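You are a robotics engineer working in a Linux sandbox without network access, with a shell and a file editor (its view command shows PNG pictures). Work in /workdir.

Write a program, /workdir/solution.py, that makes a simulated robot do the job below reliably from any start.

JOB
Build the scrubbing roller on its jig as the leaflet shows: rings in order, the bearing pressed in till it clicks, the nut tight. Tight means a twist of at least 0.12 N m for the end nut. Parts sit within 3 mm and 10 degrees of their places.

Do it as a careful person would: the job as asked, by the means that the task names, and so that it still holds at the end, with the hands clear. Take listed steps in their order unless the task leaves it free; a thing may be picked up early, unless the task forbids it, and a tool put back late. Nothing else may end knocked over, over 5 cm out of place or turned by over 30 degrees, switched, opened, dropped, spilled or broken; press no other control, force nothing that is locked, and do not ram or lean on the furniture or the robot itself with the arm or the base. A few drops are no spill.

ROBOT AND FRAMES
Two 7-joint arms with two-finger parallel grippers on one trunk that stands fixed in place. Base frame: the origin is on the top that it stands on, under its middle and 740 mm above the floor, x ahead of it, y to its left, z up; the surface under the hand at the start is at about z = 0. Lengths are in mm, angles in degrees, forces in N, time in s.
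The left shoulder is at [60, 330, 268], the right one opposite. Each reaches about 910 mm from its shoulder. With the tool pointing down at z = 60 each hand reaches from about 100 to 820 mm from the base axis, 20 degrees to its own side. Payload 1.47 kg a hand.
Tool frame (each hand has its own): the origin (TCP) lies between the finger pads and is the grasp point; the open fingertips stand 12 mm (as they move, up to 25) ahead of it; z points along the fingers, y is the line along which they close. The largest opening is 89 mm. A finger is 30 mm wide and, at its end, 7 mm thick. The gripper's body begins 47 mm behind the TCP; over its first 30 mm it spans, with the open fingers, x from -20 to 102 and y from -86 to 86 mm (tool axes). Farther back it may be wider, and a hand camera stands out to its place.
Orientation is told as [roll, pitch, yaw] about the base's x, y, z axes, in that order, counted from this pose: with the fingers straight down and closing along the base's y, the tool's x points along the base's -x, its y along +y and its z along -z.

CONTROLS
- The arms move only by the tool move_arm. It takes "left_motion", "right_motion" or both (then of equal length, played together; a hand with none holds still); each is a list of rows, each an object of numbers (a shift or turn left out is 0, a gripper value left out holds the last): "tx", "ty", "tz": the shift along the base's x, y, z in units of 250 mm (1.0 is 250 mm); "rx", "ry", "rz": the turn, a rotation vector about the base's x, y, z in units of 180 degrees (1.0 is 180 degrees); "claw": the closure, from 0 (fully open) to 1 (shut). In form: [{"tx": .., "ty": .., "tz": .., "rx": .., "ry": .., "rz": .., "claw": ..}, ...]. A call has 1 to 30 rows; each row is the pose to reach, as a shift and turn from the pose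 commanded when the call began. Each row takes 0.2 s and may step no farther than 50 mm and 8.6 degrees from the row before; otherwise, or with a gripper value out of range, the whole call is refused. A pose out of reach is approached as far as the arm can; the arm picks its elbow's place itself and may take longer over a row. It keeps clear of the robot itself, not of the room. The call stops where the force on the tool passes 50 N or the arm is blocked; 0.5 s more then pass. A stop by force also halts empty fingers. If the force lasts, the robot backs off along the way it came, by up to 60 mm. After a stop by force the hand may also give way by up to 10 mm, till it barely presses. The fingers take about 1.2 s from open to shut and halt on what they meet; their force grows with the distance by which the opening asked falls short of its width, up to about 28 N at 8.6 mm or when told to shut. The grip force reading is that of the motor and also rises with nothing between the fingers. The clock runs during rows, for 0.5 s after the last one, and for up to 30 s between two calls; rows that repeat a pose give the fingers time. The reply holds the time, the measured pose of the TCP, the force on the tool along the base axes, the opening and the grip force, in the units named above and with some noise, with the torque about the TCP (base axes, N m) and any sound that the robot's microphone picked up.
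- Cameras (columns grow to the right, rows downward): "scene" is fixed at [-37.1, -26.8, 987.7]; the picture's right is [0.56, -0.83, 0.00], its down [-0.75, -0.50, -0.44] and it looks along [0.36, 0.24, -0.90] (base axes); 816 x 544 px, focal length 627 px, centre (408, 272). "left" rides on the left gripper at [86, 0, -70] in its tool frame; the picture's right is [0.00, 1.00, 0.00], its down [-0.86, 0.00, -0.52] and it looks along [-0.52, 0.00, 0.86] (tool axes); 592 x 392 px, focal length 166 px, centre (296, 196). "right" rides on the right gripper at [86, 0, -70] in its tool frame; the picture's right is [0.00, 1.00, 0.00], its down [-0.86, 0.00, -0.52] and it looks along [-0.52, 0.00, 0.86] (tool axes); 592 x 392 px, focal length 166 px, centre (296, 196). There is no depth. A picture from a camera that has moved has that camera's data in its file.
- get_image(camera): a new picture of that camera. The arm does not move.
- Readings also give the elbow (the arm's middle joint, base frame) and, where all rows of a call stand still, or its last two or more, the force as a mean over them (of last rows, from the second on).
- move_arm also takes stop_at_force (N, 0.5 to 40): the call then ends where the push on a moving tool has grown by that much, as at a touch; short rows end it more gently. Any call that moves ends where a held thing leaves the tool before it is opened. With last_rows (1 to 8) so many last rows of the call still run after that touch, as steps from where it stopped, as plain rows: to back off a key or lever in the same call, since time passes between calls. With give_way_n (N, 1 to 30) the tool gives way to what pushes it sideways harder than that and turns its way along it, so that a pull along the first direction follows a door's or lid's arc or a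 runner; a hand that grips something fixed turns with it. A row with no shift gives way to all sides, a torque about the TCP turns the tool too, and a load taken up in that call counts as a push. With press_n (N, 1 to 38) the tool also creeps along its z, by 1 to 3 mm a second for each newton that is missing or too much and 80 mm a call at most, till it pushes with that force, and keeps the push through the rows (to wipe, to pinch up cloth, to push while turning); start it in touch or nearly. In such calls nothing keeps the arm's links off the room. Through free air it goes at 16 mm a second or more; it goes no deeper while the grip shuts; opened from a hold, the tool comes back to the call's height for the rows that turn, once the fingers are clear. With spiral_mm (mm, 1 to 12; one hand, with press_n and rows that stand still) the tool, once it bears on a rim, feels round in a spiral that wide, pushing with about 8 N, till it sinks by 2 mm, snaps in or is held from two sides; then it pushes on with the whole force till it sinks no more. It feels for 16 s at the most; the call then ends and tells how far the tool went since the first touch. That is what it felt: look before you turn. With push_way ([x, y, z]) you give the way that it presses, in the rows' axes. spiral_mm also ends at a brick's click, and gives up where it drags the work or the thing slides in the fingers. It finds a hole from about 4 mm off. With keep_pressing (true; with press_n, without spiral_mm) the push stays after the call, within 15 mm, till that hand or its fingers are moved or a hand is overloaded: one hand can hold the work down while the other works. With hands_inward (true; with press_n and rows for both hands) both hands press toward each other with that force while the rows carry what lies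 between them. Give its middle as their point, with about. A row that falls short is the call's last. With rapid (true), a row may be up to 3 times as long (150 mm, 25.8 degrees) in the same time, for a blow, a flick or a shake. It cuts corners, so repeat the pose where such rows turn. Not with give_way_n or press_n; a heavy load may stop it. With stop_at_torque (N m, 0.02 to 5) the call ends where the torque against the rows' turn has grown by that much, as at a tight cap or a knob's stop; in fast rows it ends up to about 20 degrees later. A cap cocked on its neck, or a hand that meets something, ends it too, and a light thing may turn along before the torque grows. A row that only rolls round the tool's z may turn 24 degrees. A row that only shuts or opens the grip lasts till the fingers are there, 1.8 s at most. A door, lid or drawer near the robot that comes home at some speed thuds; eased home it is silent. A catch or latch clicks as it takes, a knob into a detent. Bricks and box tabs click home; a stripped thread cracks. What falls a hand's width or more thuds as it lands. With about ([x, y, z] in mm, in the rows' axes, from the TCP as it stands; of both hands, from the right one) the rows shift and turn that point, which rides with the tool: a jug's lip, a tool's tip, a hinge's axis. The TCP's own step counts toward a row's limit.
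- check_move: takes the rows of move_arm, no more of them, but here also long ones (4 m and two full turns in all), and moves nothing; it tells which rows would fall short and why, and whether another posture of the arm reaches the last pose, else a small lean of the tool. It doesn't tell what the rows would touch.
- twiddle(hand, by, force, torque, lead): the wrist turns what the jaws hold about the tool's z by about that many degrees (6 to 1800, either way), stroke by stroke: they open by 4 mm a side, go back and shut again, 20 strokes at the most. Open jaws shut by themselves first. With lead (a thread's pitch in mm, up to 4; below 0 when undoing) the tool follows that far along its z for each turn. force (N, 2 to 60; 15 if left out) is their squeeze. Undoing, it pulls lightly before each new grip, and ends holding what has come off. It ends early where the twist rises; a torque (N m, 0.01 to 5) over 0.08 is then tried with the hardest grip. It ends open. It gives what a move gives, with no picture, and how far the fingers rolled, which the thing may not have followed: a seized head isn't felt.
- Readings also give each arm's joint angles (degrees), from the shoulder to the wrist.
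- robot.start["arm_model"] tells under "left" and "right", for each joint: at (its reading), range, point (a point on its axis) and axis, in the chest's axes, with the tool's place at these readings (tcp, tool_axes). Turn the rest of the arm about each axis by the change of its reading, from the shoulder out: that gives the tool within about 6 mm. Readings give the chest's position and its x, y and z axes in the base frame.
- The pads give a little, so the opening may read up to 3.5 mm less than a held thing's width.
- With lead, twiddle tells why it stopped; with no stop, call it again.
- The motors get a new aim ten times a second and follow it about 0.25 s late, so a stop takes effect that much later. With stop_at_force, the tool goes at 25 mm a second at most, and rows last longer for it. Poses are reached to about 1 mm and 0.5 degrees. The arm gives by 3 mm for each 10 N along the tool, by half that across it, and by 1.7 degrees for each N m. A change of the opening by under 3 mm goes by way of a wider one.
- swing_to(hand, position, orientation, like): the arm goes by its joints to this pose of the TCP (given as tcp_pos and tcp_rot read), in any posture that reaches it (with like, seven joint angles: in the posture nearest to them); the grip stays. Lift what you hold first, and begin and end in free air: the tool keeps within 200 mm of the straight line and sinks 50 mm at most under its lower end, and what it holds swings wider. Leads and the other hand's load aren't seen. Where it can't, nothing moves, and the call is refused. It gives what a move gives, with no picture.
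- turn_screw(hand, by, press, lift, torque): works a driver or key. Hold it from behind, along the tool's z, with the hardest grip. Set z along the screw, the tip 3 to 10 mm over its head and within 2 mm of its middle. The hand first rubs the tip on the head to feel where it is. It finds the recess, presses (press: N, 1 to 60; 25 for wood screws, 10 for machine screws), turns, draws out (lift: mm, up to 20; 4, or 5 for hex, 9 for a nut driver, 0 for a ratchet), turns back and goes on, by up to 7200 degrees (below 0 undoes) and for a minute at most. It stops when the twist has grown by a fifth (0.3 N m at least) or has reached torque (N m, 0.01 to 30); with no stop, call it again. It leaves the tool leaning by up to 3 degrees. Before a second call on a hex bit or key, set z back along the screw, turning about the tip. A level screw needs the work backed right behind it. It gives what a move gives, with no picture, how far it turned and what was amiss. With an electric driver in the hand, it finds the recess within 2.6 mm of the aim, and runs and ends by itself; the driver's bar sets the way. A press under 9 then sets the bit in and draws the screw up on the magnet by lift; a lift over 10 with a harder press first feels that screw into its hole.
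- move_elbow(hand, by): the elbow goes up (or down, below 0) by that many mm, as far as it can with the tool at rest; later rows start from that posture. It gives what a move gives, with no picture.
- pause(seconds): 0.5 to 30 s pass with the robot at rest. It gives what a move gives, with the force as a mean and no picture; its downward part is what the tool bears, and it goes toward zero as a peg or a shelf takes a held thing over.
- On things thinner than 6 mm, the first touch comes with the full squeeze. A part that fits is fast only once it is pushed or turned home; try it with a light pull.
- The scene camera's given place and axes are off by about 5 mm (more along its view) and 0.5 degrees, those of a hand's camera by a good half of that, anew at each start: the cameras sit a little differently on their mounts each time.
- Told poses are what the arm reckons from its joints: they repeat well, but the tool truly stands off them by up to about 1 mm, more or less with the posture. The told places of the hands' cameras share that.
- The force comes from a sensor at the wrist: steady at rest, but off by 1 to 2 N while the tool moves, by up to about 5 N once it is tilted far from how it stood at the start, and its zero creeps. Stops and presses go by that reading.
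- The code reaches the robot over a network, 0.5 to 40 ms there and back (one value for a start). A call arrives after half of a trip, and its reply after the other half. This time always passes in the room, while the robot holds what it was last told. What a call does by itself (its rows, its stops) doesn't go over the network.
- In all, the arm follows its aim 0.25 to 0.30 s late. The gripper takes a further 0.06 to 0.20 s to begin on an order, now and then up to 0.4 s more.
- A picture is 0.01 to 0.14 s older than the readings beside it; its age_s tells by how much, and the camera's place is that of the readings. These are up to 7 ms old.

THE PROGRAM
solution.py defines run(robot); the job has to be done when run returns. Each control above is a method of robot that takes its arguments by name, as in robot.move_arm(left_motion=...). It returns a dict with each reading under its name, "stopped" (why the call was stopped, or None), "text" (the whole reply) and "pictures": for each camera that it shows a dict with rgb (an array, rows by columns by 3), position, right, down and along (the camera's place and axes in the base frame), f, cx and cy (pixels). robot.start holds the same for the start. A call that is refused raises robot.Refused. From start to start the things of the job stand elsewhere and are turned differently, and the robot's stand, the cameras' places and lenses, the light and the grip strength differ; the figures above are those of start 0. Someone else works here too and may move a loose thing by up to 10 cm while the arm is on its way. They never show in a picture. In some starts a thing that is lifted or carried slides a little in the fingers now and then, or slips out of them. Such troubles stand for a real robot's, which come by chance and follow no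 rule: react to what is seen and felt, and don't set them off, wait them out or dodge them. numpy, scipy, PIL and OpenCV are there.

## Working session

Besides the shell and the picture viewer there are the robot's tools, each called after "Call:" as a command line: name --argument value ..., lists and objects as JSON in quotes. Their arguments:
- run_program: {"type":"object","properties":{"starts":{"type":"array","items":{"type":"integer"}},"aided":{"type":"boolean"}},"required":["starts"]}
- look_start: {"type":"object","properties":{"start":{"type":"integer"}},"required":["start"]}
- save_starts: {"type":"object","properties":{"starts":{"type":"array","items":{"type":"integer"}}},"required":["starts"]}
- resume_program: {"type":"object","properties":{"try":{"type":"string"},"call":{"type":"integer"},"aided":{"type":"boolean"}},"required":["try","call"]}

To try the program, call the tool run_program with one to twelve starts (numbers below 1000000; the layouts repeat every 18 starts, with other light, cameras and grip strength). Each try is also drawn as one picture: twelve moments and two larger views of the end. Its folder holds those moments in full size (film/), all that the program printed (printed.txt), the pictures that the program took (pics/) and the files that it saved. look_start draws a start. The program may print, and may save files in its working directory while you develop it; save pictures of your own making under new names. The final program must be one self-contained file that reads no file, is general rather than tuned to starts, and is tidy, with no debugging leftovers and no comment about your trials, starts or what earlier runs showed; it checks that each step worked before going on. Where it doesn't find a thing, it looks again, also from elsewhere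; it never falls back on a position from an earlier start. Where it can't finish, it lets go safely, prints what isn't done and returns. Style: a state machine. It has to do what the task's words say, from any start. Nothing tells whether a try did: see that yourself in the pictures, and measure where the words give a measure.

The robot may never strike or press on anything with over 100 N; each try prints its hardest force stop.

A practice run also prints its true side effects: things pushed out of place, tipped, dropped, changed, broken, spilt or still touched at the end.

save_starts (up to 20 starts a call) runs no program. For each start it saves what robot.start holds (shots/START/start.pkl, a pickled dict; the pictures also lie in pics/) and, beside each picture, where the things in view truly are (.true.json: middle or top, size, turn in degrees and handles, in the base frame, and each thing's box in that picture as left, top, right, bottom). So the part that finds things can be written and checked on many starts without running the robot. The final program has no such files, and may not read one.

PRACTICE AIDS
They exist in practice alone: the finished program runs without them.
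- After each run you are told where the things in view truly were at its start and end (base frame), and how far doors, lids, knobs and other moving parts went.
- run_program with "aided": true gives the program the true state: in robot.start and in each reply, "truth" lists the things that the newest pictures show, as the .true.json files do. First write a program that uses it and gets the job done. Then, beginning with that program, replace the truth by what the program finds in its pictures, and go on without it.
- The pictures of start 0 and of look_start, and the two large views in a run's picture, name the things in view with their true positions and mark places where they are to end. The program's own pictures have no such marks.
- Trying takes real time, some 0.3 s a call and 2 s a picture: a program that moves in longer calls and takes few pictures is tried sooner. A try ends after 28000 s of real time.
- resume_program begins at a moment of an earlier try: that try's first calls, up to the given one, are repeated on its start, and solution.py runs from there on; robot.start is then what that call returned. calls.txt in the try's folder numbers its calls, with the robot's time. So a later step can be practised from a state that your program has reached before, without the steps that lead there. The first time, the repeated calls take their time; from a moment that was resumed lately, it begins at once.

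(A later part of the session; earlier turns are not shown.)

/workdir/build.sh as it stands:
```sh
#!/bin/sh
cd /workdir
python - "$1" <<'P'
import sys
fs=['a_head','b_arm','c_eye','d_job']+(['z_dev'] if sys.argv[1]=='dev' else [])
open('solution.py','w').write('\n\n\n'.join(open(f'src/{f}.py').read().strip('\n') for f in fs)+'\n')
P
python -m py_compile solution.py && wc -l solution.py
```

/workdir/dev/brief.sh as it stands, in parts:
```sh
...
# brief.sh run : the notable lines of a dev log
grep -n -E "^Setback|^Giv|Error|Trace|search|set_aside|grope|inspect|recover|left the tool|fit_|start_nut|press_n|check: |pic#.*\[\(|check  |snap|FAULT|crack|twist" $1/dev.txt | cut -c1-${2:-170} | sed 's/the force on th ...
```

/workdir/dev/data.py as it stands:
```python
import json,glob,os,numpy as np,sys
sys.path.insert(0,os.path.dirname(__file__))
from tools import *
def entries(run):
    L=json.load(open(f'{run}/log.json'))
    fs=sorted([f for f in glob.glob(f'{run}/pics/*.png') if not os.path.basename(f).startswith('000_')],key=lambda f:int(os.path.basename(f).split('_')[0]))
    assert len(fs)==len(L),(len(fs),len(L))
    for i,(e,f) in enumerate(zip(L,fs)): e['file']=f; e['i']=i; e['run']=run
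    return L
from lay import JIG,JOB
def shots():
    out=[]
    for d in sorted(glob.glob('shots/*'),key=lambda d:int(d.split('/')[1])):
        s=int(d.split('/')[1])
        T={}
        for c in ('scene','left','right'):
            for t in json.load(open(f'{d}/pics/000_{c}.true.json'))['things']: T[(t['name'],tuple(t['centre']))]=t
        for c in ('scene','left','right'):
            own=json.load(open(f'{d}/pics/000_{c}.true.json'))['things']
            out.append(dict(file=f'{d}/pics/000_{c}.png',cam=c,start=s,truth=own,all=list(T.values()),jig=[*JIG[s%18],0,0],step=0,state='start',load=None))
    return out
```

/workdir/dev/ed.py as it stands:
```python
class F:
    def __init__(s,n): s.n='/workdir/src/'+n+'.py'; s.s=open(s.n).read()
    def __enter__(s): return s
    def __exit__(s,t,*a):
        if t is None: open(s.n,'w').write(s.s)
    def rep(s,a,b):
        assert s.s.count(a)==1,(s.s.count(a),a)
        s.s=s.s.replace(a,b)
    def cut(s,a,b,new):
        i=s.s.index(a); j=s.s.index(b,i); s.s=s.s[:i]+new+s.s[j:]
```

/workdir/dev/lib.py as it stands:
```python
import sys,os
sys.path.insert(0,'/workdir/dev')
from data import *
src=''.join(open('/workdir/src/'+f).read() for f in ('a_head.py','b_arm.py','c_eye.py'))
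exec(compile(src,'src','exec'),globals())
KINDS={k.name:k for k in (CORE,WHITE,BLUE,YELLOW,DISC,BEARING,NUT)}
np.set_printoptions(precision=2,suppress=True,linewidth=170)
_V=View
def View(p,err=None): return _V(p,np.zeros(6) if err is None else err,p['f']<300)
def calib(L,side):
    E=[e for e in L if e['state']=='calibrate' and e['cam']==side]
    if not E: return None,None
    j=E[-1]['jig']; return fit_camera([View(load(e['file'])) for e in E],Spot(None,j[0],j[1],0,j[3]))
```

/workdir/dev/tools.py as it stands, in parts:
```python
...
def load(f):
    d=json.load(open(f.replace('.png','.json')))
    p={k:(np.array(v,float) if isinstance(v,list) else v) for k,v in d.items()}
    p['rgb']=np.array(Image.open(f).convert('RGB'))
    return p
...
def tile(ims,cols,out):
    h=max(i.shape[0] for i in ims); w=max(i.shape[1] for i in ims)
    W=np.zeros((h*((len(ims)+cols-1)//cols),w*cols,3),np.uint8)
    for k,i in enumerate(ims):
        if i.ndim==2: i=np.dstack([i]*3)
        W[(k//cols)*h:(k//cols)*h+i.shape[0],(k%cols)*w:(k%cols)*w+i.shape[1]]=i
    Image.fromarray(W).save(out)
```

Call:
run_program --starts '[1020,1021,1022,1023,1024,1025,1026,1027,1028,1029,1030,1031]'

```text
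start 1020: the program ran to its end; ended at 779 s after 320 calls; force stops 0; side effects: none; picture: runs/035_start1020/film.png
truly, at the start (base frame, mm): roller core middle [496.0, -31.0, 94.0], turned -119.0 degrees; climbing ring middle [365.0, 327.0, 8.0], turned 121.0 degrees; blue brush ring middle [266.0, 419.0, 9.0], turned 106.0 degrees; yellow brush ring middle [184.0, 217.0, 9.0], turned -63.0 degrees; blue brush ring middle [317.0, -134.0, 9.0], turned 168.0 degrees; yellow brush ring middle [225.0, 101.0, 9.0], turned 114.0 degrees; blue brush ring middle [470.0, 376.0, 9.0], turned -35.0 degrees; climbing ring middle [469.0, -173.0, 8.0], turned 142.0 degrees; end disc middle [509.0, 200.0, 8.0], turned 106.0 degrees; roller bearing middle [497.0, 298.0, 4.0], turned -30.0 degrees; end nut middle [426.0, 242.0, 8.0], turned -26.0 degrees; carton of skimmer baskets middle [655.0, -200.0, 70.0], turned -94.0 degrees; roller leaflet middle [664.0, 200.0, 133.0], turned -90.0 degrees; carton of backwash hose middle [655.0, 650.0, 40.0], turned -92.0 degrees
truly, at the end (base frame, mm): roller core middle [350.0, 200.0, 108.0], turned -33.0 degrees; climbing ring middle [350.0, 200.0, 42.0], turned 148.0 degrees; blue brush ring middle [350.0, 200.0, 95.0], turned 28.0 degrees; yellow brush ring middle [350.0, 200.0, 131.0], turned -31.0 degrees; blue brush ring middle [350.0, 200.0, 113.0], turned 88.0 degrees; blue brush ring middle [350.0, 200.0, 149.0], turned -153.0 degrees; yellow brush ring middle [350.0, 200.0, 77.0], turned 146.0 degrees; blue brush ring middle [350.0, 200.0, 59.0], turned -92.0 degrees; climbing ring middle [350.0, 200.0, 166.0], turned -93.0 degrees; end disc middle [350.0, 200.0, 182.0], turned -93.0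 degrees; roller bearing middle [350.0, 200.0, 189.0], turned 118.0 degrees; end nut middle [350.0, 200.0, 202.0], turned -136.0 degrees; valve rotor middle [290.0, 890.0, 50.0], turned -60.0 degrees
The roller core is in place.
The climbing ring is in place.
The blue brush ring is in place.
The yellow brush ring is in place.
The blue brush ring is in place.
The blue brush ring is in place.
The yellow brush ring is in place.
The blue brush ring is in place.
The climbing ring is in place.
The end disc is in place.
The roller bearing is in place.
The end nut is in place.
The roller is built: rings in order, bearing clicked in, nut tight.

start 1021: the program ran to its end; ended at 816 s after 351 calls; force stops 0; side effects: none; picture: runs/035_start1021/film.png
truly, at the start (base frame, mm): roller core middle [390.0, -350.0, 94.0], turned -41.0 degrees; climbing ring middle [251.0, -262.0, 8.0], turned 68.0 degrees; yellow brush ring middle [242.0, 108.0, 9.0], turned 53.0 degrees; blue brush ring middle [420.0, -17.0, 9.0], turned 35.0 degrees; blue brush ring middle [502.0, -435.0, 9.0], turned 17.0 degrees; yellow brush ring middle [153.0, -261.0, 9.0], turned -60.0 degrees; blue brush ring middle [276.0, -87.0, 9.0], turned 135.0 degrees; climbing ring middle [160.0, -147.0, 8.0], turned 18.0 degrees; end disc middle [251.0, 9.0, 8.0], turned -159.0 degrees; roller bearing middle [522.0, 12.0, 4.0], turned -77.0 degrees; end nut middle [299.0, -481.0, 8.0], turned 20.0 degrees; roller leaflet middle [665.0, -196.0, 133.0], turned -91.0 degrees; carton of skimmer baskets middle [655.0, -600.0, 70.0], turned -94.0 degrees
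truly, at the end (base frame, mm): roller core middle [350.0, -200.0, 108.0], turned -33.0 degrees; climbing ring middle [350.0, -200.0, 42.0], turned 88.0 degrees; blue brush ring middle [350.0, -200.0, 113.0], turned -95.0 degrees; yellow brush ring middle [350.0, -200.0, 131.0], turned 26.0 degrees; blue brush ring middle [350.0, -200.0, 95.0], turned 25.0 degrees; blue brush ring middle [350.0, -200.0, 149.0], turned -158.0 degrees; yellow brush ring middle [350.0, -200.0, 77.0], turned -31.0 degrees; blue brush ring middle [350.0, -200.0, 59.0], turned 89.0 degrees; climbing ring middle [350.0, -200.0, 166.0], turned -30.0 degrees; end disc middle [350.0, -200.0, 182.0], turned -153.0 degrees; roller bearing middle [350.0, -200.0, 189.0], turned -108.0 degrees; end nut middle [350.0, -200.0, 202.0], turned -26.0 degrees; spider gasket middle [275.0, 695.0, 9.0], turned -70.0 degrees; valve rotor middle [290.0, 490.0, 50.0], turned -60.0 degrees; filter valve body middle [371.0, 870.0, 41.0], turned -90.0 degrees; valve lid middle [459.0, 505.0, 28.0], turned -90.0 degrees
The roller core is in place.
The climbing ring is in place.
The blue brush ring is in place.
The yellow brush ring is in place.
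The blue brush ring is in place.
The blue brush ring is in place.
The yellow brush ring is in place.
The blue brush ring is in place.
The climbing ring is in place.
The end disc is in place.
The roller bearing is in place.
The end nut is in place.
The roller is built: rings in order, bearing clicked in, nut tight.

start 1022: the program ran to its end; ended at 799 s after 345 calls; force stops 0; side effects: none; picture: runs/035_start1022/film.png
truly, at the start (base frame, mm): roller core middle [130.0, -79.0, 94.0], turned -128.0 degrees; climbing ring middle [258.0, 193.0, 8.0], turned 154.0 degrees; blue brush ring middle [411.0, -143.0, 9.0], turned 140.0 degrees; yellow brush ring middle [446.0, 364.0, 9.0], turned -3.0 degrees; blue brush ring middle [265.0, 346.0, 9.0], turned 45.0 degrees; blue brush ring middle [389.0, -33.0, 9.0], turned -133.0 degrees; yellow brush ring middle [157.0, -256.0, 9.0], turned 0.0 degrees; blue brush ring middle [96.0, 93.0, 9.0], turned -33.0 degrees; climbing ring middle [290.0, -75.0, 8.0], turned 56.0 degrees; end disc middle [418.0, 108.0, 8.0], turned 144.0 degrees; roller bearing middle [191.0, 74.0, 4.0], turned 155.0 degrees; end nut middle [207.0, -60.0, 8.0], turned 97.0 degrees; roller leaflet middle [605.0, 28.0, 133.0], turned -91.0 degrees; carton of skimmer baskets middle [605.0, -350.0, 70.0], turned -94.0 degrees
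truly, at the end (base frame, mm): climbing ring middle [300.0, 50.0, 166.0], turned 147.0 degrees; blue brush ring middle [300.0, 50.0, 113.0], turned 147.0 degrees; yellow brush ring middle [300.0, 50.0, 131.0], turned -32.0 degrees; blue brush ring middle [300.0, 50.0, 149.0], turned -31.0 degrees; blue brush ring middle [300.0, 50.0, 59.0], turned -36.0 degrees; yellow brush ring middle [300.0, 50.0, 77.0], turned 27.0 degrees; blue brush ring middle [300.0, 50.0, 95.0], turned -33.0 degrees; climbing ring middle [300.0, 50.0, 42.0], turned 29.0 degrees; end disc middle [300.0, 50.0, 182.0], turned -152.0 degrees; roller bearing middle [300.0, 50.0, 189.0], turned -60.0 degrees; end nut middle [300.0, 50.0, 202.0], turned 18.0 degrees; valve rotor middle [240.0, 740.0, 50.0], turned -60.0 degrees; thrust collar middle [185.0, 838.0, 4.0], turned -90.0 degrees; valve lid middle [409.0, 755.0, 28.0], turned -90.0 degrees; spider gasket middle [225.0, 945.0, 9.0], turned -70.0 degrees
The roller core is in place.
The climbing ring is in place.
The blue brush ring is in place.
The yellow brush ring is in place.
The blue brush ring is in place.
The blue brush ring is in place.
The yellow brush ring is in place.
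The blue brush ring is in place.
Setback: the climbing ring is not under the hand.
The climbing ring is in place.
The end disc is in place.
The roller bearing is in place.
The end nut is in place.
The roller is built: rings in order, bearing clicked in, nut tight.

start 1023: the program ran to its end; ended at 821 s after 355 calls; force stops 0; side effects: none; picture: runs/035_start1023/film.png
truly, at the start (base frame, mm): roller core middle [444.0, -112.0, 94.0], turned -80.0 degrees; climbing ring middle [178.0, -106.0, 8.0], turned -56.0 degrees; blue brush ring middle [181.0, -236.0, 9.0], turned 14.0 degrees; yellow brush ring middle [206.0, 436.0, 9.0], turned -108.0 degrees; blue brush ring middle [173.0, 214.0, 9.0], turned 103.0 degrees; blue brush ring middle [278.0, -20.0, 9.0], turned 167.0 degrees; yellow brush ring middle [397.0, -23.0, 9.0], turned -94.0 degrees; blue brush ring middle [454.0, 335.0, 9.0], turned 75.0 degrees; climbing ring middle [394.0, 216.0, 8.0], turned 178.0 degrees; end disc middle [481.0, 50.0, 8.0], turned -73.0 degrees; roller bearing middle [223.0, 106.0, 4.0], turned -127.0 degrees; end nut middle [513.0, -84.0, 8.0], turned 131.0 degrees; roller leaflet middle [664.0, 100.0, 133.0], turned -90.0 degrees; carton of skimmer baskets middle [655.0, -300.0, 70.0], turned -94.0 degrees
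truly, at the end (base frame, mm): roller core middle [350.0, 100.0, 108.0], turned -92.0 degrees; climbing ring middle [350.0, 100.0, 166.0], turned -32.0 degrees; blue brush ring middle [350.0, 100.0, 149.0], turned 30.0 degrees; yellow brush ring middle [350.0, 100.0, 131.0], turned 148.0 degrees; blue brush ring middle [350.0, 100.0, 95.0], turned 88.0 degrees; blue brush ring middle [350.0, 100.0, 59.0], turned -149.0 degrees; yellow brush ring middle [350.0, 100.0, 77.0], turned -92.0 degrees; blue brush ring middle [350.0, 100.0, 113.0], turned 28.0 degrees; climbing ring middle [350.0, 100.0, 42.0], turned 151.0 degrees; end disc middle [350.0, 100.0, 182.0], turned -151.0 degrees; roller bearing middle [350.0, 100.0, 189.0], turned -157.0 degrees; end nut middle [350.0, 100.0, 202.0], turned 64.0 degrees
The roller core is in place.
The climbing ring is in place.
The blue brush ring is in place.
The yellow brush ring is in place.
The blue brush ring is in place.
The blue brush ring is in place.
The yellow brush ring is in place.
The blue brush ring is in place.
Setback: the climbing ring is not under the hand.
The climbing ring is in place.
The end disc is in place.
The roller bearing is in place.
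The end nut is in place.
The roller is built: rings in order, bearing clicked in, nut tight.

start 1024: the program ran to its end; ended at 674 s after 282 calls; force stops 0; side effects: none; picture: runs/035_start1024/film.png
truly, at the start (base frame, mm): roller core middle [190.0, 95.0, 94.0], turned 90.0 degrees; climbing ring middle [477.0, 251.0, 8.0], turned -39.0 degrees; blue brush ring middle [502.0, -136.0, 9.0], turned 11.0 degrees; yellow brush ring middle [185.0, 189.0, 9.0], turned 111.0 degrees; blue brush ring middle [442.0, 394.0, 9.0], turned 177.0 degrees; blue brush ring middle [359.0, -103.0, 9.0], turned -106.0 degrees; yellow brush ring middle [376.0, -15.0, 9.0], turned -90.0 degrees; blue brush ring middle [432.0, 128.0, 9.0], turned 59.0 degrees; climbing ring middle [254.0, -4.0, 8.0], turned -155.0 degrees; end disc middle [461.0, 31.0, 8.0], turned 117.0 degrees; roller bearing middle [255.0, 177.0, 4.0], turned 7.0 degrees; end nut middle [470.0, -62.0, 8.0], turned -108.0 degrees; valve rotor middle [290.0, 790.0, 50.0], turned -60.0 degrees; valve lid middle [459.0, 805.0, 28.0], turned -90.0 degrees; thrust collar middle [235.0, 888.0, 4.0], turned -90.0 degrees; roller leaflet middle [666.0, 106.0, 133.0], turned -90.0 degrees
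truly, at the end (base frame, mm): climbing ring middle [350.0, 100.0, 166.0], turned -31.0 degrees; blue brush ring middle [350.0, 100.0, 113.0], turned -94.0 degrees; yellow brush ring middle [350.0, 100.0, 131.0], turned 146.0 degrees; blue brush ring middle [350.0, 100.0, 149.0], turned 149.0 degrees; blue brush ring middle [350.0, 100.0, 95.0], turned -94.0 degrees; yellow brush ring middle [350.0, 100.0, 77.0], turned -94.0 degrees; blue brush ring middle [350.0, 100.0, 59.0], turned 93.0 degrees; climbing ring middle [350.0, 100.0, 42.0], turned -156.0 degrees; end disc middle [350.0, 100.0, 182.0], turned 87.0 degrees; roller bearing middle [350.0, 100.0, 189.0], turned 39.0 degrees; end nut middle [350.0, 100.0, 202.0], turned 159.0 degrees; valve rotor middle [290.0, 790.0, 50.0], turned -60.0 degrees
The roller core is in place.
The climbing ring is in place.
The blue brush ring is in place.
The yellow brush ring is in place.
The blue brush ring is in place.
The blue brush ring is in place.
The yellow brush ring is in place.
The blue brush ring is in place.
The climbing ring is in place.
The end disc is in place.
The roller bearing is in place.
The end nut is in place.
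The roller is built: rings in order, bearing clicked in, nut tight.

start 1025: the program ran to its end; ended at 507 s after 322 calls; force stops 0; side effects: none; picture: runs/035_start1025/film.png
truly, at the start (base frame, mm): roller core middle [434.0, -25.0, 94.0], turned -55.0 degrees; climbing ring middle [327.0, 542.0, 8.0], turned 178.0 degrees; blue brush ring middle [224.0, 112.0, 9.0], turned -105.0 degrees; yellow brush ring middle [392.0, 292.0, 9.0], turned -56.0 degrees; blue brush ring middle [231.0, 372.0, 9.0], turned -33.0 degrees; blue brush ring middle [461.0, -127.0, 9.0], turned 121.0 degrees; yellow brush ring middle [269.0, -136.0, 9.0], turned 32.0 degrees; blue brush ring middle [458.0, 195.0, 9.0], turned 30.0 degrees; climbing ring middle [227.0, 226.0, 8.0], turned 154.0 degrees; end disc middle [314.0, 432.0, 8.0], turned 72.0 degrees; roller bearing middle [240.0, 298.0, 4.0], turned 11.0 degrees; end nut middle [501.0, 84.0, 8.0], turned -26.0 degrees; carton of backwash hose middle [655.0, 600.0, 40.0], turned -92.0 degrees; roller leaflet middle [652.0, 172.0, 133.0], turned -94.0 degrees; carton of skimmer baskets middle [655.0, -250.0, 70.0], turned -94.0 degrees
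truly, at the end (base frame, mm): roller core middle [448.0, 259.0, 17.0], turned -15.0 degrees; climbing ring middle [327.0, 542.0, 8.0], turned 178.0 degrees; blue brush ring middle [224.0, 112.0, 9.0], turned -105.0 degrees; yellow brush ring middle [392.0, 292.0, 9.0], turned -56.0 degrees; blue brush ring middle [231.0, 372.0, 9.0], turned -33.0 degrees; blue brush ring middle [461.0, -127.0, 9.0], turned 121.0 degrees; yellow brush ring middle [269.0, -136.0, 9.0], turned 32.0 degrees; blue brush ring middle [479.0, 212.0, 9.0], turned 50.0 degrees; climbing ring middle [227.0, 226.0, 8.0], turned 154.0 degrees; end disc middle [314.0, 432.0, 8.0], turned 72.0 degrees; roller bearing middle [240.0, 298.0, 4.0], turned 11.0 degrees; end nut middle [501.0, 84.0, 8.0], turned -26.0 degrees; valve rotor middle [290.0, 840.0, 50.0], turned -60.0 degrees; thrust collar middle [235.0, 938.0, 4.0], turned -90.0 degrees
Setback: the roller core does not sit in its place.
Setback: the roller core does not sit in its place.
Setback: the roller core is not under the hand.
Setback: no roller core is to be seen.
Setback: the roller core is not under the hand.
Setback: no roller core is to be seen.
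Setback: the roller core is not under the hand.
Setback: no roller core is to be seen.
Giving up. Not done: roller core, climbing ring, blue brush ring, yellow brush ring, blue brush ring, blue brush ring, yellow brush ring, blue brush ring, climbing ring, end disc, roller bearing, end nut

start 1026: the program ran to its end; ended at 846 s after 364 calls; force stops 0; side effects: none; picture: runs/035_start1026/film.png
truly, at the start (base frame, mm): roller core middle [395.0, 89.0, 94.0], turned 165.0 degrees; climbing ring middle [457.0, 328.0, 8.0], turned -172.0 degrees; blue brush ring middle [197.0, 97.0, 9.0], turned -151.0 degrees; yellow brush ring middle [142.0, 234.0, 9.0], turned 89.0 degrees; blue brush ring middle [235.0, 248.0, 9.0], turned -63.0 degrees; blue brush ring middle [363.0, -171.0, 9.0], turned -142.0 degrees; yellow brush ring middle [361.0, -38.0, 9.0], turned 122.0 degrees; blue brush ring middle [186.0, 404.0, 9.0], turned 37.0 degrees; climbing ring middle [510.0, 81.0, 8.0], turned -73.0 degrees; end disc middle [322.0, 484.0, 8.0], turned 115.0 degrees; roller bearing middle [477.0, 154.0, 4.0], turned -13.0 degrees; end nut middle [305.0, 41.0, 8.0], turned 30.0 degrees; roller leaflet middle [663.0, 206.0, 133.0], turned -89.0 degrees; carton of skimmer baskets middle [655.0, -200.0, 70.0], turned -94.0 degrees; carton of backwash hose middle [655.0, 650.0, 40.0], turned -92.0 degrees
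truly, at the end (base frame, mm): climbing ring middle [350.0, 200.0, 42.0], turned -153.0 degrees; blue brush ring middle [350.0, 200.0, 95.0], turned -92.0 degrees; yellow brush ring middle [350.0, 200.0, 77.0], turned 88.0 degrees; blue brush ring middle [350.0, 200.0, 59.0], turned -92.0 degrees; blue brush ring middle [350.0, 200.0, 149.0], turned -90.0 degrees; yellow brush ring middle [350.0, 200.0, 131.0], turned 149.0 degrees; blue brush ring middle [350.0, 200.0, 113.0], turned -34.0 degrees; climbing ring middle [350.0, 200.0, 166.0], turned -32.0 degrees; end disc middle [350.0, 200.0, 182.0], turned 86.0 degrees; roller bearing middle [350.0, 200.0, 189.0], turned 21.0 degrees; end nut middle [350.0, 200.0, 202.0], turned -42.0 degrees; valve rotor middle [290.0, 890.0, 50.0], turned -60.0 degrees
Setback: the roller core has shifted in the hand.
The roller core is in place.
Setback: the climbing ring slipped out of the hand.
The climbing ring is in place.
The blue brush ring is in place.
The yellow brush ring is in place.
The blue brush ring is in place.
The blue brush ring is in place.
The yellow brush ring is in place.
The blue brush ring is in place.
The climbing ring is in place.
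The end disc is in place.
The roller bearing is in place.
The end nut is in place.
The roller is built: rings in order, bearing clicked in, nut tight.

start 1027: the program ran to its end; ended at 768 s after 320 calls; force stops 0; side effects: none; picture: runs/035_start1027/film.png
truly, at the start (base frame, mm): roller core middle [478.0, 56.0, 94.0], turned -143.0 degrees; climbing ring middle [224.0, 254.0, 8.0], turned -4.0 degrees; blue brush ring middle [76.0, 100.0, 9.0], turned -54.0 degrees; yellow brush ring middle [356.0, 330.0, 9.0], turned -48.0 degrees; blue brush ring middle [408.0, 516.0, 9.0], turned -2.0 degrees; blue brush ring middle [274.0, -81.0, 9.0], turned -179.0 degrees; yellow brush ring middle [374.0, -108.0, 9.0], turned -59.0 degrees; blue brush ring middle [491.0, 411.0, 9.0], turned -100.0 degrees; climbing ring middle [484.0, 290.0, 8.0], turned 175.0 degrees; end disc middle [232.0, 408.0, 8.0], turned 177.0 degrees; roller bearing middle [263.0, 336.0, 4.0], turned -121.0 degrees; end nut middle [334.0, 80.0, 8.0], turned 158.0 degrees; carton of backwash hose middle [655.0, 650.0, 40.0], turned -92.0 degrees; roller leaflet middle [664.0, 200.0, 133.0], turned -90.0 degrees; carton of skimmer baskets middle [655.0, -200.0, 70.0], turned -94.0 degrees
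truly, at the end (base frame, mm): roller core middle [350.0, 200.0, 108.0], turned -91.0 degrees; climbing ring middle [350.0, 200.0, 42.0], turned 27.0 degrees; blue brush ring middle [350.0, 200.0, 113.0], turned -151.0 degrees; yellow brush ring middle [350.0, 200.0, 77.0], turned -153.0 degrees; blue brush ring middle [350.0, 200.0, 149.0], turned -34.0 degrees; blue brush ring middle [350.0, 200.0, 95.0], turned -155.0 degrees; yellow brush ring middle [350.0, 200.0, 131.0], turned -31.0 degrees; blue brush ring middle [350.0, 200.0, 59.0], turned -153.0 degrees; climbing ring middle [350.0, 200.0, 166.0], turned -91.0 degrees; end disc middle [350.0, 200.0, 182.0], turned 147.0 degrees; roller bearing middle [350.0, 200.0, 189.0], turned -148.0 degrees; end nut middle [350.0, 200.0, 202.0], turned 77.0 degrees; valve rotor middle [290.0, 890.0, 50.0], turned -60.0 degrees
The roller core is in place.
The climbing ring is in place.
The blue brush ring is in place.
The yellow brush ring is in place.
The blue brush ring is in place.
The blue brush ring is in place.
The yellow brush ring is in place.
The blue brush ring is in place.
The climbing ring is in place.
The end disc is in place.
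The roller bearing is in place.
The end nut is in place.
The roller is built: rings in order, bearing clicked in, nut tight.

start 1028: the program ran to its end; ended at 879 s after 390 calls; force stops 0; side effects: none; picture: runs/035_start1028/film.png
truly, at the start (base frame, mm): roller core middle [231.0, 2.0, 94.0], turned 131.0 degrees; climbing ring middle [155.0, 194.0, 8.0], turned 32.0 degrees; blue brush ring middle [486.0, -206.0, 9.0], turned -68.0 degrees; yellow brush ring middle [221.0, 337.0, 9.0], turned 71.0 degrees; blue brush ring middle [312.0, 461.0, 9.0], turned -33.0 degrees; blue brush ring middle [504.0, 57.0, 9.0], turned -32.0 degrees; yellow brush ring middle [115.0, -2.0, 9.0], turned -168.0 degrees; blue brush ring middle [370.0, 238.0, 9.0], turned -34.0 degrees; climbing ring middle [347.0, -197.0, 8.0], turned 98.0 degrees; end disc middle [423.0, 381.0, 8.0], turned 85.0 degrees; roller bearing middle [527.0, 339.0, 4.0], turned -12.0 degrees; end nut middle [422.0, 19.0, 8.0], turned -151.0 degrees; roller leaflet middle [665.0, 84.0, 133.0], turned -90.0 degrees; carton of skimmer baskets middle [655.0, -300.0, 70.0], turned -94.0 degrees; carton of backwash hose middle [655.0, 550.0, 40.0], turned -92.0 degrees
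truly, at the end (base frame, mm): roller core middle [350.0, 100.0, 108.0], turned 86.0 degrees; climbing ring middle [350.0, 100.0, 42.0], turned 24.0 degrees; blue brush ring middle [350.0, 100.0, 113.0], turned -155.0 degrees; yellow brush ring middle [350.0, 100.0, 131.0], turned 25.0 degrees; blue brush ring middle [350.0, 100.0, 149.0], turned -94.0 degrees; blue brush ring middle [350.0, 99.0, 95.0], turned 86.0 degrees; yellow brush ring middle [350.0, 99.0, 77.0], turned -154.0 degrees; blue brush ring middle [350.0, 100.0, 59.0], turned -34.0 degrees; climbing ring middle [350.0, 100.0, 166.0], turned 26.0 degrees; end disc middle [350.0, 100.0, 182.0], turned 87.0 degrees; roller bearing middle [350.0, 100.0, 189.0], turned -47.0 degrees; end nut middle [350.0, 100.0, 202.0], turned 126.0 degrees; valve rotor middle [290.0, 790.0, 50.0], turned -60.0 degrees
The roller core is in place.
The climbing ring is in place.
The blue brush ring is in place.
The yellow brush ring is in place.
The blue brush ring is in place.
The blue brush ring is in place.
The yellow brush ring is in place.
The blue brush ring is in place.
Setback: the climbing ring slipped out of the hand.
The climbing ring is in place.
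The end disc is in place.
The roller bearing is in place.
The end nut is in place.
The roller is built: rings in order, bearing clicked in, nut tight.

start 1029: the program ran to its end; ended at 877 s after 357 calls; force stops 0; side effects: none; picture: runs/035_start1029/film.png
truly, at the start (base frame, mm): roller core middle [97.0, 1.0, 94.0], turned 177.0 degrees; climbing ring middle [437.0, -75.0, 8.0], turned -170.0 degrees; blue brush ring middle [337.0, 163.0, 9.0], turned -6.0 degrees; yellow brush ring middle [460.0, 253.0, 9.0], turned 28.0 degrees; blue brush ring middle [349.0, 271.0, 9.0], turned -127.0 degrees; blue brush ring middle [180.0, -150.0, 9.0], turned -65.0 degrees; yellow brush ring middle [44.0, -196.0, 9.0], turned -138.0 degrees; blue brush ring middle [222.0, 259.0, 9.0], turned 134.0 degrees; climbing ring middle [395.0, -259.0, 8.0], turned -107.0 degrees; end disc middle [189.0, 2.0, 8.0], turned -139.0 degrees; roller bearing middle [153.0, 152.0, 4.0], turned 49.0 degrees; end nut middle [356.0, -119.0, 8.0], turned 127.0 degrees; roller leaflet middle [614.0, 50.0, 133.0], turned -90.0 degrees; carton of skimmer baskets middle [605.0, -350.0, 70.0], turned -94.0 degrees; carton of backwash hose middle [605.0, 500.0, 40.0], turned -92.0 degrees
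truly, at the end (base frame, mm): climbing ring middle [300.0, 50.0, 42.0], turned 84.0 degrees; blue brush ring middle [300.0, 50.0, 59.0], turned -35.0 degrees; yellow brush ring middle [300.0, 50.0, 77.0], turned 80.0 degrees; blue brush ring middle [300.0, 50.0, 113.0], turned -156.0 degrees; blue brush ring middle [300.0, 50.0, 149.0], turned -95.0 degrees; yellow brush ring middle [300.0, 50.0, 131.0], turned -94.0 degrees; blue brush ring middle [300.0, 50.0, 95.0], turned 84.0 degrees; climbing ring middle [300.0, 50.0, 166.0], turned -95.0 degrees; end disc middle [300.0, 50.0, 182.0], turned 146.0 degrees; roller bearing middle [300.0, 50.0, 189.0], turned 13.0 degrees; end nut middle [300.0, 50.0, 202.0], turned 31.0 degrees; valve rotor middle [240.0, 740.0, 50.0], turned -60.0 degrees; thrust collar middle [185.0, 838.0, 4.0], turned -90.0 degrees; valve lid middle [409.0, 755.0, 28.0], turned -90.0 degrees; spider gasket middle [225.0, 945.0, 9.0], turned -70.0 degrees
The roller core is in place.
The climbing ring is in place.
The blue brush ring is in place.
Setback: the yellow brush ring has shifted in the hand.
The yellow brush ring is in place.
The blue brush ring is in place.
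The blue brush ring is in place.
The yellow brush ring is in place.
The blue brush ring is in place.
The climbing ring is in place.
The end disc is in place.
The roller bearing is in place.
The end nut is in place.
The roller is built: rings in order, bearing clicked in, nut tight.

start 1030: the program ran to its end; ended at 742 s after 302 calls; force stops 0; side effects: none; picture: runs/035_start1030/film.png
truly, at the start (base frame, mm): roller core middle [482.0, 54.0, 94.0], turned -73.0 degrees; climbing ring middle [286.0, 135.0, 8.0], turned 2.0 degrees; blue brush ring middle [227.0, -134.0, 9.0], turned -141.0 degrees; yellow brush ring middle [286.0, -39.0, 9.0], turned 13.0 degrees; blue brush ring middle [467.0, 308.0, 9.0], turned -172.0 degrees; blue brush ring middle [408.0, -173.0, 9.0], turned 103.0 degrees; yellow brush ring middle [163.0, -261.0, 9.0], turned 125.0 degrees; blue brush ring middle [335.0, 241.0, 9.0], turned 173.0 degrees; climbing ring middle [173.0, 144.0, 8.0], turned 57.0 degrees; end disc middle [302.0, 322.0, 8.0], turned -1.0 degrees; roller bearing middle [347.0, 394.0, 4.0], turned -126.0 degrees; end nut middle [400.0, 119.0, 8.0], turned 35.0 degrees; roller leaflet middle [644.0, 63.0, 133.0], turned -92.0 degrees; carton of skimmer baskets middle [655.0, -350.0, 70.0], turned -94.0 degrees; carton of backwash hose middle [655.0, 500.0, 40.0], turned -92.0 degrees
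truly, at the end (base frame, mm): roller core middle [350.0, 50.0, 108.0], turned -95.0 degrees; climbing ring middle [350.0, 50.0, 42.0], turned -98.0 degrees; blue brush ring middle [350.0, 50.0, 95.0], turned -97.0 degrees; yellow brush ring middle [350.0, 50.0, 77.0], turned 83.0 degrees; blue brush ring middle [350.0, 50.0, 149.0], turned 30.0 degrees; blue brush ring middle [350.0, 50.0, 113.0], turned 82.0 degrees; yellow brush ring middle [350.0, 50.0, 131.0], turned 145.0 degrees; blue brush ring middle [350.0, 50.0, 59.0], turned 146.0 degrees; climbing ring middle [350.0, 50.0, 166.0], turned 87.0 degrees; end disc middle [350.0, 50.0, 182.0], turned -35.0 degrees; roller bearing middle [350.0, 50.0, 189.0], turned -158.0 degrees; end nut middle [350.0, 50.0, 202.0], turned -31.0 degrees; valve rotor middle [290.0, 740.0, 50.0], turned -60.0 degrees; thrust collar middle [235.0, 838.0, 4.0], turned -90.0 degrees; valve lid middle [459.0, 755.0, 28.0], turned -90.0 degrees
The roller core is in place.
The climbing ring is in place.
The blue brush ring is in place.
The yellow brush ring is in place.
The blue brush ring is in place.
The blue brush ring is in place.
The yellow brush ring is in place.
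The blue brush ring is in place.
The climbing ring is in place.
The end disc is in place.
The roller bearing is in place.
The end nut is in place.
The roller is built: rings in order, bearing clicked in, nut tight.

start 1031: the program ran to its end; ended at 730 s after 299 calls; force stops 0; side effects: none; picture: runs/035_start1031/film.png
truly, at the start (base frame, mm): roller core middle [344.0, -187.0, 94.0], turned -155.0 degrees; climbing ring middle [175.0, 91.0, 8.0], turned 63.0 degrees; blue brush ring middle [197.0, -20.0, 9.0], turned -72.0 degrees; yellow brush ring middle [115.0, 231.0, 9.0], turned -57.0 degrees; blue brush ring middle [333.0, 209.0, 9.0], turned 128.0 degrees; blue brush ring middle [373.0, -340.0, 9.0], turned 100.0 degrees; yellow brush ring middle [358.0, -66.0, 9.0], turned 79.0 degrees; blue brush ring middle [451.0, 297.0, 9.0], turned -47.0 degrees; end disc middle [447.0, 103.0, 8.0], turned 7.0 degrees; roller bearing middle [274.0, 423.0, 4.0], turned -28.0 degrees; end nut middle [448.0, -116.0, 8.0], turned -154.0 degrees; roller leaflet middle [614.0, 50.0, 133.0], turned -90.0 degrees; carton of skimmer baskets middle [605.0, -350.0, 70.0], turned -94.0 degrees; carton of backwash hose middle [605.0, 500.0, 40.0], turned -92.0 degrees
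truly, at the end (base frame, mm): roller core middle [300.0, 50.0, 108.0], turned -153.0 degrees; climbing ring middle [300.0, 49.0, 42.0], turned 87.0 degrees; blue brush ring middle [300.0, 50.0, 59.0], turned -29.0 degrees; yellow brush ring middle [300.0, 50.0, 131.0], turned -33.0 degrees; blue brush ring middle [300.0, 50.0, 95.0], turned 87.0 degrees; blue brush ring middle [300.0, 50.0, 149.0], turned 145.0 degrees; yellow brush ring middle [300.0, 50.0, 77.0], turned 30.0 degrees; blue brush ring middle [300.0, 50.0, 113.0], turned 27.0 degrees; climbing ring middle [300.0, 50.0, 166.0], turned 149.0 degrees; end disc middle [300.0, 50.0, 182.0], turned -93.0 degrees; roller bearing middle [300.0, 50.0, 189.0], turned -125.0 degrees; end nut middle [300.0, 50.0, 202.0], turned -152.0 degrees; valve rotor middle [240.0, 740.0, 50.0], turned -60.0 degrees; valve lid middle [409.0, 755.0, 28.0], turned -90.0 degrees
The roller core is in place.
The climbing ring is in place.
The blue brush ring is in place.
The yellow brush ring is in place.
The blue brush ring is in place.
The blue brush ring is in place.
The yellow brush ring is in place.
The blue brush ring is in place.
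The climbing ring is in place.
The end disc is in place.
The roller bearing is in place.
The end nut is in place.
The roller is built: rings in order, bearing clicked in, nut tight.
```

```bash
cd /workdir && ls runs/035_start1025/pics | grep png | head -32 | tr '\n' ' '; echo; sed -n 1,62p runs/035_start1025/calls.txt | tr '\n' ';'; ls runs/035_start1025/film | head -20
```

```text
000_left.png 000_right.png 000_scene.png 005_scene.png 009_left.png 012_left.png 016_left.png 019_left.png 024_left.png 027_left.png 035_right.png 038_right.png 042_right.png 045_right.png 050_right.png 053_right.png 062_right.png 067_right.png 069_right.png 073_right.png 078_right.png 095_right.png 105_right.png 108_right.png 112_right.png 114_right.png 116_right.png 121_right.png 134_right.png 143_scene.png 145_right.png 147_right.png 
1 3.4 s move_arm;2 9.5 s move_arm;3 11.1 s move_arm;4 11.1 s get_image;5 13.1 s move_arm;6 17.3 s move_arm;7 17.3 s get_image;8 25.9 s move_arm;9 25.9 s get_image;10 28.3 s move_arm;11 32.0 s move_arm;12 32.0 s get_image;13 40.2 s move_arm;14 40.2 s get_image;15 41.8 s move_arm;16 47.9 s move_arm;17 49.0 s move_arm;18 49.0 s get_image;19 57.1 s move_arm;20 57.1 s get_image;21 58.7 s move_arm;22 63.1 s move_arm;23 64.5 s move_arm;24 70.7 s move_arm;25 71.4 s move_arm;26 71.4 s get_image;27 79.5 s move_arm;28 79.6 s get_image;29 81.1 s move_arm;30 84.7 s move_arm;31 84.7 s get_image;32 92.8 s move_arm;33 92.8 s get_image;34 94.4 s move_arm;35 100.5 s move_arm;36 101.5 s move_arm;37 101.5 s get_image;38 109.7 s move_arm;39 109.7 s get_image;40 111.2 s move_arm;41 112.6 s move_elbow;42 117.8 s move_arm;43 118.8 s swing_to;44 118.8 s check_move;45 120.0 s move_arm;46 122.3 s move_arm;47 122.4 s get_image;48 122.7 s check_move;49 123.5 s move_arm;50 124.2 s move_arm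;51 124.2 s get_image;52 126.4 s move_arm;53 126.4 s get_image;54 127.8 s move_arm;55 131.2 s move_arm;56 131.2 s get_image;57 132.8 s move_arm;58 134.4 s move_arm;59 139.2 s move_arm;60 139.2 s get_image;61 140.2 s move_arm;62 141.2 s move_arm;00_0s.png
01_26s.png
02_57s.png
03_93s.png
04_124s.png
05_156s.png
06_199s.png
07_247s.png
08_297s.png
09_368s.png
10_431s.png
11_507s.png
```

```bash
cd /workdir && cat > /tmp/e.py <<'E'
import sys; sys.path.insert(0,'dev')
from ed import F
with F('z_dev') as f:
    f.rep('''            if name=='find' and job.step and''','''            if job.step>=STOP_STEP or job.tries>=STOP_TRIES: return None
            if name=='find' and job.step and''')
    f.rep("FLIP=[]","FLIP=[]; STOP_STEP=99; STOP_TRIES=99")
E
python /tmp/e.py; ./build.sh dev; sed -i 's/STOP_STEP=99; STOP_TRIES=99/STOP_STEP=1; STOP_TRIES=2/' solution.py
```

```text
1497 solution.py
```

Call:
run_program --starts '[1025]' --aided true

```text
start 1025: the program ran to its end; ended at 152 s after 69 calls; force stops 0; side effects: none; picture: runs/036_start1025/film.png
truly, at the start (base frame, mm): roller core middle [434.0, -25.0, 94.0], turned -55.0 degrees; climbing ring middle [327.0, 542.0, 8.0], turned 178.0 degrees; blue brush ring middle [224.0, 112.0, 9.0], turned -105.0 degrees; yellow brush ring middle [392.0, 292.0, 9.0], turned -56.0 degrees; blue brush ring middle [231.0, 372.0, 9.0], turned -33.0 degrees; blue brush ring middle [461.0, -127.0, 9.0], turned 121.0 degrees; yellow brush ring middle [269.0, -136.0, 9.0], turned 32.0 degrees; blue brush ring middle [458.0, 195.0, 9.0], turned 30.0 degrees; climbing ring middle [227.0, 226.0, 8.0], turned 154.0 degrees; end disc middle [314.0, 432.0, 8.0], turned 72.0 degrees; roller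 bearing middle [240.0, 298.0, 4.0], turned 11.0 degrees; end nut middle [501.0, 84.0, 8.0], turned -26.0 degrees; carton of backwash hose middle [655.0, 600.0, 40.0], turned -92.0 degrees; roller leaflet middle [652.0, 172.0, 133.0], turned -94.0 degrees; carton of skimmer baskets middle [655.0, -250.0, 70.0], turned -94.0 degrees
truly, at the end (base frame, mm): roller core middle [350.0, 150.0, 108.0], turned -90.0 degrees; climbing ring middle [327.0, 542.0, 8.0], turned 178.0 degrees; blue brush ring middle [224.0, 112.0, 9.0], turned -105.0 degrees; yellow brush ring middle [392.0, 292.0, 9.0], turned -56.0 degrees; blue brush ring middle [231.0, 372.0, 9.0], turned -33.0 degrees; blue brush ring middle [461.0, -127.0, 9.0], turned 121.0 degrees; yellow brush ring middle [269.0, -136.0, 9.0], turned 32.0 degrees; blue brush ring middle [458.0, 195.0, 9.0], turned 30.0 degrees; climbing ring middle [227.0, 226.0, 8.0], turned 154.0 degrees; end disc middle [314.0, 432.0, 8.0], turned 72.0 degrees; roller bearing middle [240.0, 298.0, 4.0], turned 11.0 degrees; end nut middle [501.0, 84.0, 8.0], turned -26.0 degrees; roller leaflet middle [652.0, 172.0, 133.0], turned -94.0 degrees; valve rotor middle [290.0, 840.0, 50.0], turned -60.0 degrees; thrust collar middle [235.0, 938.0, 4.0], turned -90.0 degrees
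```

```bash
cd /workdir && sed -n '/\] approach/,$p' runs/036_start1025/dev.txt | cut -c1-180 | sed 's/the force on the tool changed.*//'
```

```text
[0] approach  [435.0, -19.7, 0.0, 0.0, 0.0] 
    110 r [351.3, 150.3, 257.9] [0.0, 0.0, -1.1] F [0.0, -0.2, 0.1] gap 60.0 J3 40 move_elbow {'by': 400} 
    116 r [389.7, -329.8, 329.7] [-0.2, 0.1, 179.9] F [0.0, -0.7, 0.4] gap 60.0 J3 11   
    117 r [389.9, -330.1, 329.2] [-0.1, 0.1, 180.0] F [-0.1, -0.4, 0.1] gap 60.0 J3 0 swing_to {'position': [389.7, -329.8, 329.7], 'orientation': [-0.2, 0.1, 179.9], 'like': [0, -
    118 r [389.7, -330.1, 330.1] [-0.1, 0.1, -180.0] F [-0.4, -0.5, 0.2] gap 44.0 J3 0   
    120 r [434.5, -18.9, 258.5] [0.1, -0.3, -140.7] F [-0.3, -0.2, -0.1] gap 44.0 J3 21   
    pic#13 right 
[0] close_in   
    122 r [435.1, -26.6, 258.1] [0.1, 0.3, -140.2] F [-0.1, -0.3, 0.5] gap 44.0 J3 21  {'stop_at_force': 4.0} 
    123 r [434.8, -26.2, 224.9] [0.1, 0.3, -140.2] F [0.1, -0.3, 0.2] gap 44.0 J3 21  {'stop_at_force': 5} 
    pic#14 right 
    124 r [434.5, -26.9, 225.2] [-0.3, 0.0, -130.2] F [0.1, -0.4, 0.0] gap 44.0 J3 21  {'stop_at_force': 4.0} 
    128 r [434.0, -26.4, 155.0] [-0.3, 0.0, -130.2] F [-0.1, -0.2, 0.3] gap 44.0 J3 21  {'stop_at_force': 5} 
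    pic#15 right 
    129 r [434.2, -26.7, 155.2] [-0.3, 0.1, -115.8] F [-0.1, -0.1, 0.5] gap 44.0 J3 22  {'stop_at_force': 4.0} 
    130 r [434.0, -26.5, 155.1] [-0.3, 0.1, -115.9] F [-0.3, -0.2, 0.2] gap 44.0 J3 22  {'stop_at_force': 5} 
    pic#16 right 
[0] take  [434.2, -26.5, 0.0, 3.0, 0.0] 
    131 r [434.0, -26.5, 155.1] [-0.2, 0.1, -115.9] F [-0.2, -0.2, 0.4] gap 14.0 J3 22   
[0] carry   
    133 r [434.6, -26.8, 198.8] [-0.2, 0.1, -115.9] F [-0.3, -0.4, -0.4] gap 14.0 J3 22   
    138 r [350.5, 148.5, 197.8] [-0.2, -0.3, -150.2] F [-0.3, -0.1, -0.9] gap 14.0 J3 26   
[0] line_up   
    pic#17 right [([1.0, 0.0, 60.8], 1, 0)]
[0] fit_core  [-0.3, 0.3, 0.0, 189.2, 0.0, 350.7, 148.7] 
    138 r [350.5, 148.6, 189.2] [-0.2, -0.3, -150.2] F [-0.1, -0.4, -0.6] gap 14.0 J3 25  {'stop_at_force': 4.0} 
    141 r [350.2, 149.3, 168.8] [0.0, 0.1, -150.2] F [-0.9, 0.5, 0.6] gap 14.0 J3 25  {'stop_at_force': 4.0} ['stopped in row 10 (right hand): 
    142 r [350.5, 149.1, 168.8] [0.0, 0.1, -150.2] F [-0.3, -0.5, 0.1] gap 44.0 J3 25   
    143 r [350.4, 148.7, 258.3] [0.0, 0.2, -150.3] F [-0.1, -0.5, 0.0] gap 44.0 J3 26   
[0] check   (real 95s)
    144 r [351.4, 149.3, 258.2] [0.0, 0.1, -150.3] F [0.0, -0.8, 0.2] gap 44.0 J3 26   
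    146 r [350.9, 149.0, 258.2] [0.0, -0.2, -150.3] F [-0.2, -0.2, -0.2] gap 0.0 J3 26   
    150 r [351.2, 149.2, 225.2] [0.0, -0.2, -150.3] F [-0.5, -0.2, 0.9] gap 0.0 J3 26  {'stop_at_force': 3} ['stopped in row 19 (right hand): 
    151 r [351.1, 148.3, 257.7] [0.0, -0.2, -150.3] F [-0.4, -0.4, -0.1] gap 0.0 J3 26   
    152 r [351.4, 148.7, 258.5] [-0.1, -0.1, -150.3] F [-0.3, 0.1, -0.1] gap 43.2 J3 26   
The roller core is in place.
```

```bash
cd /workdir && sed -n 56,112p runs/035_start1025/calls.txt | tr '\n' ';'; cat > /tmp/n4.py <<'E'
import sys; sys.path.insert(0,'dev')
from lib import *
ims=[]
for n in (67,69,73,78,95,105):
    p=load(f'runs/035_start1025/pics/{n:03d}_right.png'); print(n,p['position'],p['right'])
    ims.append(np.ascontiguousarray(p['rgb'][:300,130:460]))
tile(ims,3,'/tmp/n1.png')
E
python /tmp/n4.py
```

```text
56 131.2 s get_image;57 132.8 s move_arm;58 134.4 s move_arm;59 139.2 s move_arm;60 139.2 s get_image;61 140.2 s move_arm;62 141.2 s move_arm;63 142.0 s move_arm;64 143.0 s move_arm;65 144.1 s move_arm;66 145.5 s move_arm;67 146.4 s move_arm;68 147.3 s move_arm;69 148.9 s move_arm;70 153.7 s move_arm;71 154.4 s move_arm;72 155.8 s move_arm;73 156.5 s move_arm;74 159.5 s move_arm;75 159.5 s get_image;76 160.6 s move_arm;77 162.1 s move_arm;78 166.9 s move_arm;79 167.6 s move_arm;80 169.2 s move_arm;81 169.2 s check_move;82 170.0 s move_arm;83 172.2 s move_arm;84 172.2 s get_image;85 173.4 s move_arm;86 175.3 s move_arm;87 175.3 s get_image;88 176.8 s move_arm;89 180.1 s move_arm;90 180.1 s get_image;91 180.9 s move_arm;92 180.9 s get_image;93 181.8 s move_arm;94 181.8 s get_image;95 183.4 s move_arm;96 184.9 s move_arm;97 186.3 s move_arm;98 186.3 s get_image;99 187.3 s move_arm;100 189.6 s move_arm;101 191.0 s move_arm;102 192.0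 s move_arm;103 192.7 s move_arm;104 194.3 s move_arm;105 199.0 s move_arm;106 199.8 s move_arm;107 201.4 s move_arm;108 202.1 s move_arm;109 203.5 s move_arm;110 203.5 s get_image;111 204.5 s move_arm;112 205.9 s move_arm;67 [503.   23.7 328. ] [ 0.62 -0.78 -0.  ]
69 [503.4  24.3 294.3] [ 0.62 -0.78 -0.  ]
73 [467.4  52.  224.5] [ 0.93 -0.37 -0.  ]
78 [427.4 190.8 268.3] [ 0.5  -0.87  0.03]
95 [310.9 224.2 328.7] [ 0.88  0.48 -0.01]
105 [420.4 181.4 327.9] [ 0.82 -0.58 -0.  ]
```

View /tmp/n1.png

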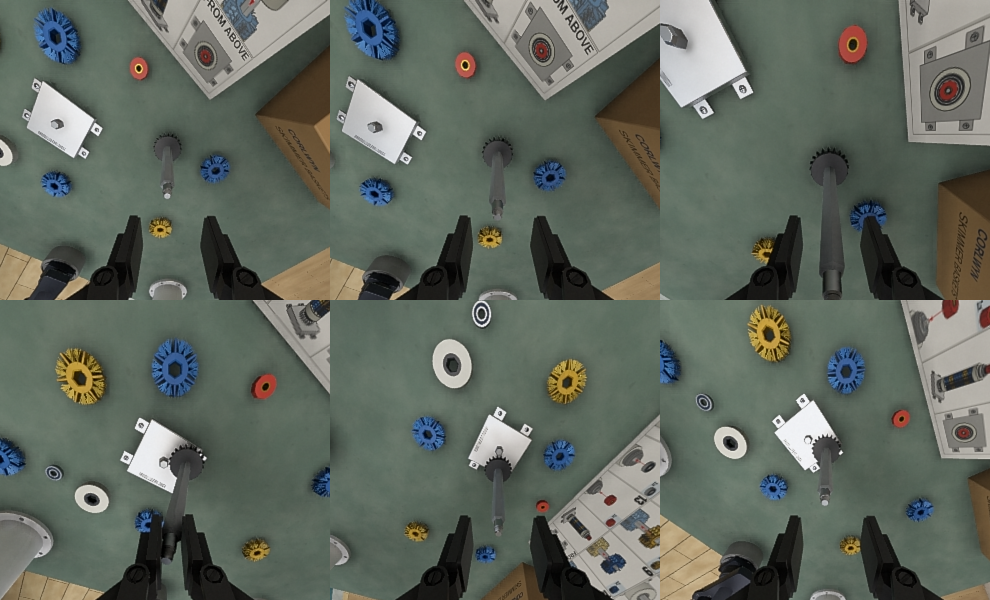

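```bash
cd /workdir && cat > solution.py <<'E'
def run(robot):
    s=robot.start
    for side in ('left','right'):
        print(side,[s[side+k] for k in ('_tcp_pos','_tcp_rot','_ft_force','_wrist_torque','_finger_gap')])
    for c in ('right','scene'):
        print([t for t in robot.get_image(camera=c)['truth'] if t['name']=='roller core'])
E
```

```text
(no output)
```

Call:
resume_program --try "035_start1025" --call 58 --aided true

```text
start 1025: the program ran to its end; ended at 134 s after 2 calls; force stops 0; side effects: roller core is still touched; picture: runs/037_start1025/film.png
truly, at the start (base frame, mm): roller core middle [434.0, -25.0, 94.0], turned -55.0 degrees; climbing ring middle [327.0, 542.0, 8.0], turned 178.0 degrees; blue brush ring middle [224.0, 112.0, 9.0], turned -105.0 degrees; yellow brush ring middle [392.0, 292.0, 9.0], turned -56.0 degrees; blue brush ring middle [231.0, 372.0, 9.0], turned -33.0 degrees; blue brush ring middle [461.0, -127.0, 9.0], turned 121.0 degrees; yellow brush ring middle [269.0, -136.0, 9.0], turned 32.0 degrees; blue brush ring middle [458.0, 195.0, 9.0], turned 30.0 degrees; climbing ring middle [227.0, 226.0, 8.0], turned 154.0 degrees; end disc middle [314.0, 432.0, 8.0], turned 72.0 degrees; roller bearing middle [240.0, 298.0, 4.0], turned 11.0 degrees; end nut middle [501.0, 84.0, 8.0], turned -26.0 degrees; carton of backwash hose middle [655.0, 600.0, 40.0], turned -92.0 degrees; roller leaflet middle [652.0, 172.0, 133.0], turned -94.0 degrees; carton of skimmer baskets middle [655.0, -250.0, 70.0], turned -94.0 degrees
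truly, at the end (base frame, mm): roller core middle [435.0, -26.0, 111.0], turned -52.0 degrees; climbing ring middle [327.0, 542.0, 8.0], turned 178.0 degrees; blue brush ring middle [224.0, 112.0, 9.0], turned -105.0 degrees; yellow brush ring middle [392.0, 292.0, 9.0], turned -56.0 degrees; blue brush ring middle [231.0, 372.0, 9.0], turned -33.0 degrees; blue brush ring middle [461.0, -127.0, 9.0], turned 121.0 degrees; yellow brush ring middle [269.0, -136.0, 9.0], turned 32.0 degrees; blue brush ring middle [458.0, 195.0, 9.0], turned 30.0 degrees; climbing ring middle [227.0, 226.0, 8.0], turned 154.0 degrees; end disc middle [314.0, 432.0, 8.0], turned 72.0 degrees; roller bearing middle [240.0, 298.0, 4.0], turned 11.0 degrees; end nut middle [501.0, 84.0, 8.0], turned -26.0 degrees; roller leaflet middle [652.0, 172.0, 133.0], turned -94.0 degrees; carton of skimmer baskets middle [655.0, -250.0, 70.0], turned -94.0 degrees; valve rotor middle [290.0, 840.0, 50.0], turned -60.0 degrees; thrust collar middle [235.0, 938.0, 4.0], turned -90.0 degrees
left [[174.1, 639.7, 329.5], [-0.1, 0.1, -110.1], [0.2, 0.1, 0.2], [0.0, 0.02, 0.01], 60.0]
right [[434.6, -26.8, 198.5], [-0.1, 0.1, -112.0], [-0.4, -0.1, -1.0], [0.02, -0.06, 0.0], 14.0]
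[{'name': 'roller core', 'centre': [435.0, -26.0, 111.0], 'size': [54.0, 54.0, 188.0], 'yaw': -52.0, 'tilt': 0, 'foot_top_z': [17.0, 205.0]}]
[{'name': 'roller core', 'centre': [435.0, -26.0, 111.0], 'size': [54.0, 54.0, 188.0], 'yaw': -52.0, 'tilt': 0, 'foot_top_z': [17.0, 205.0]}]
```

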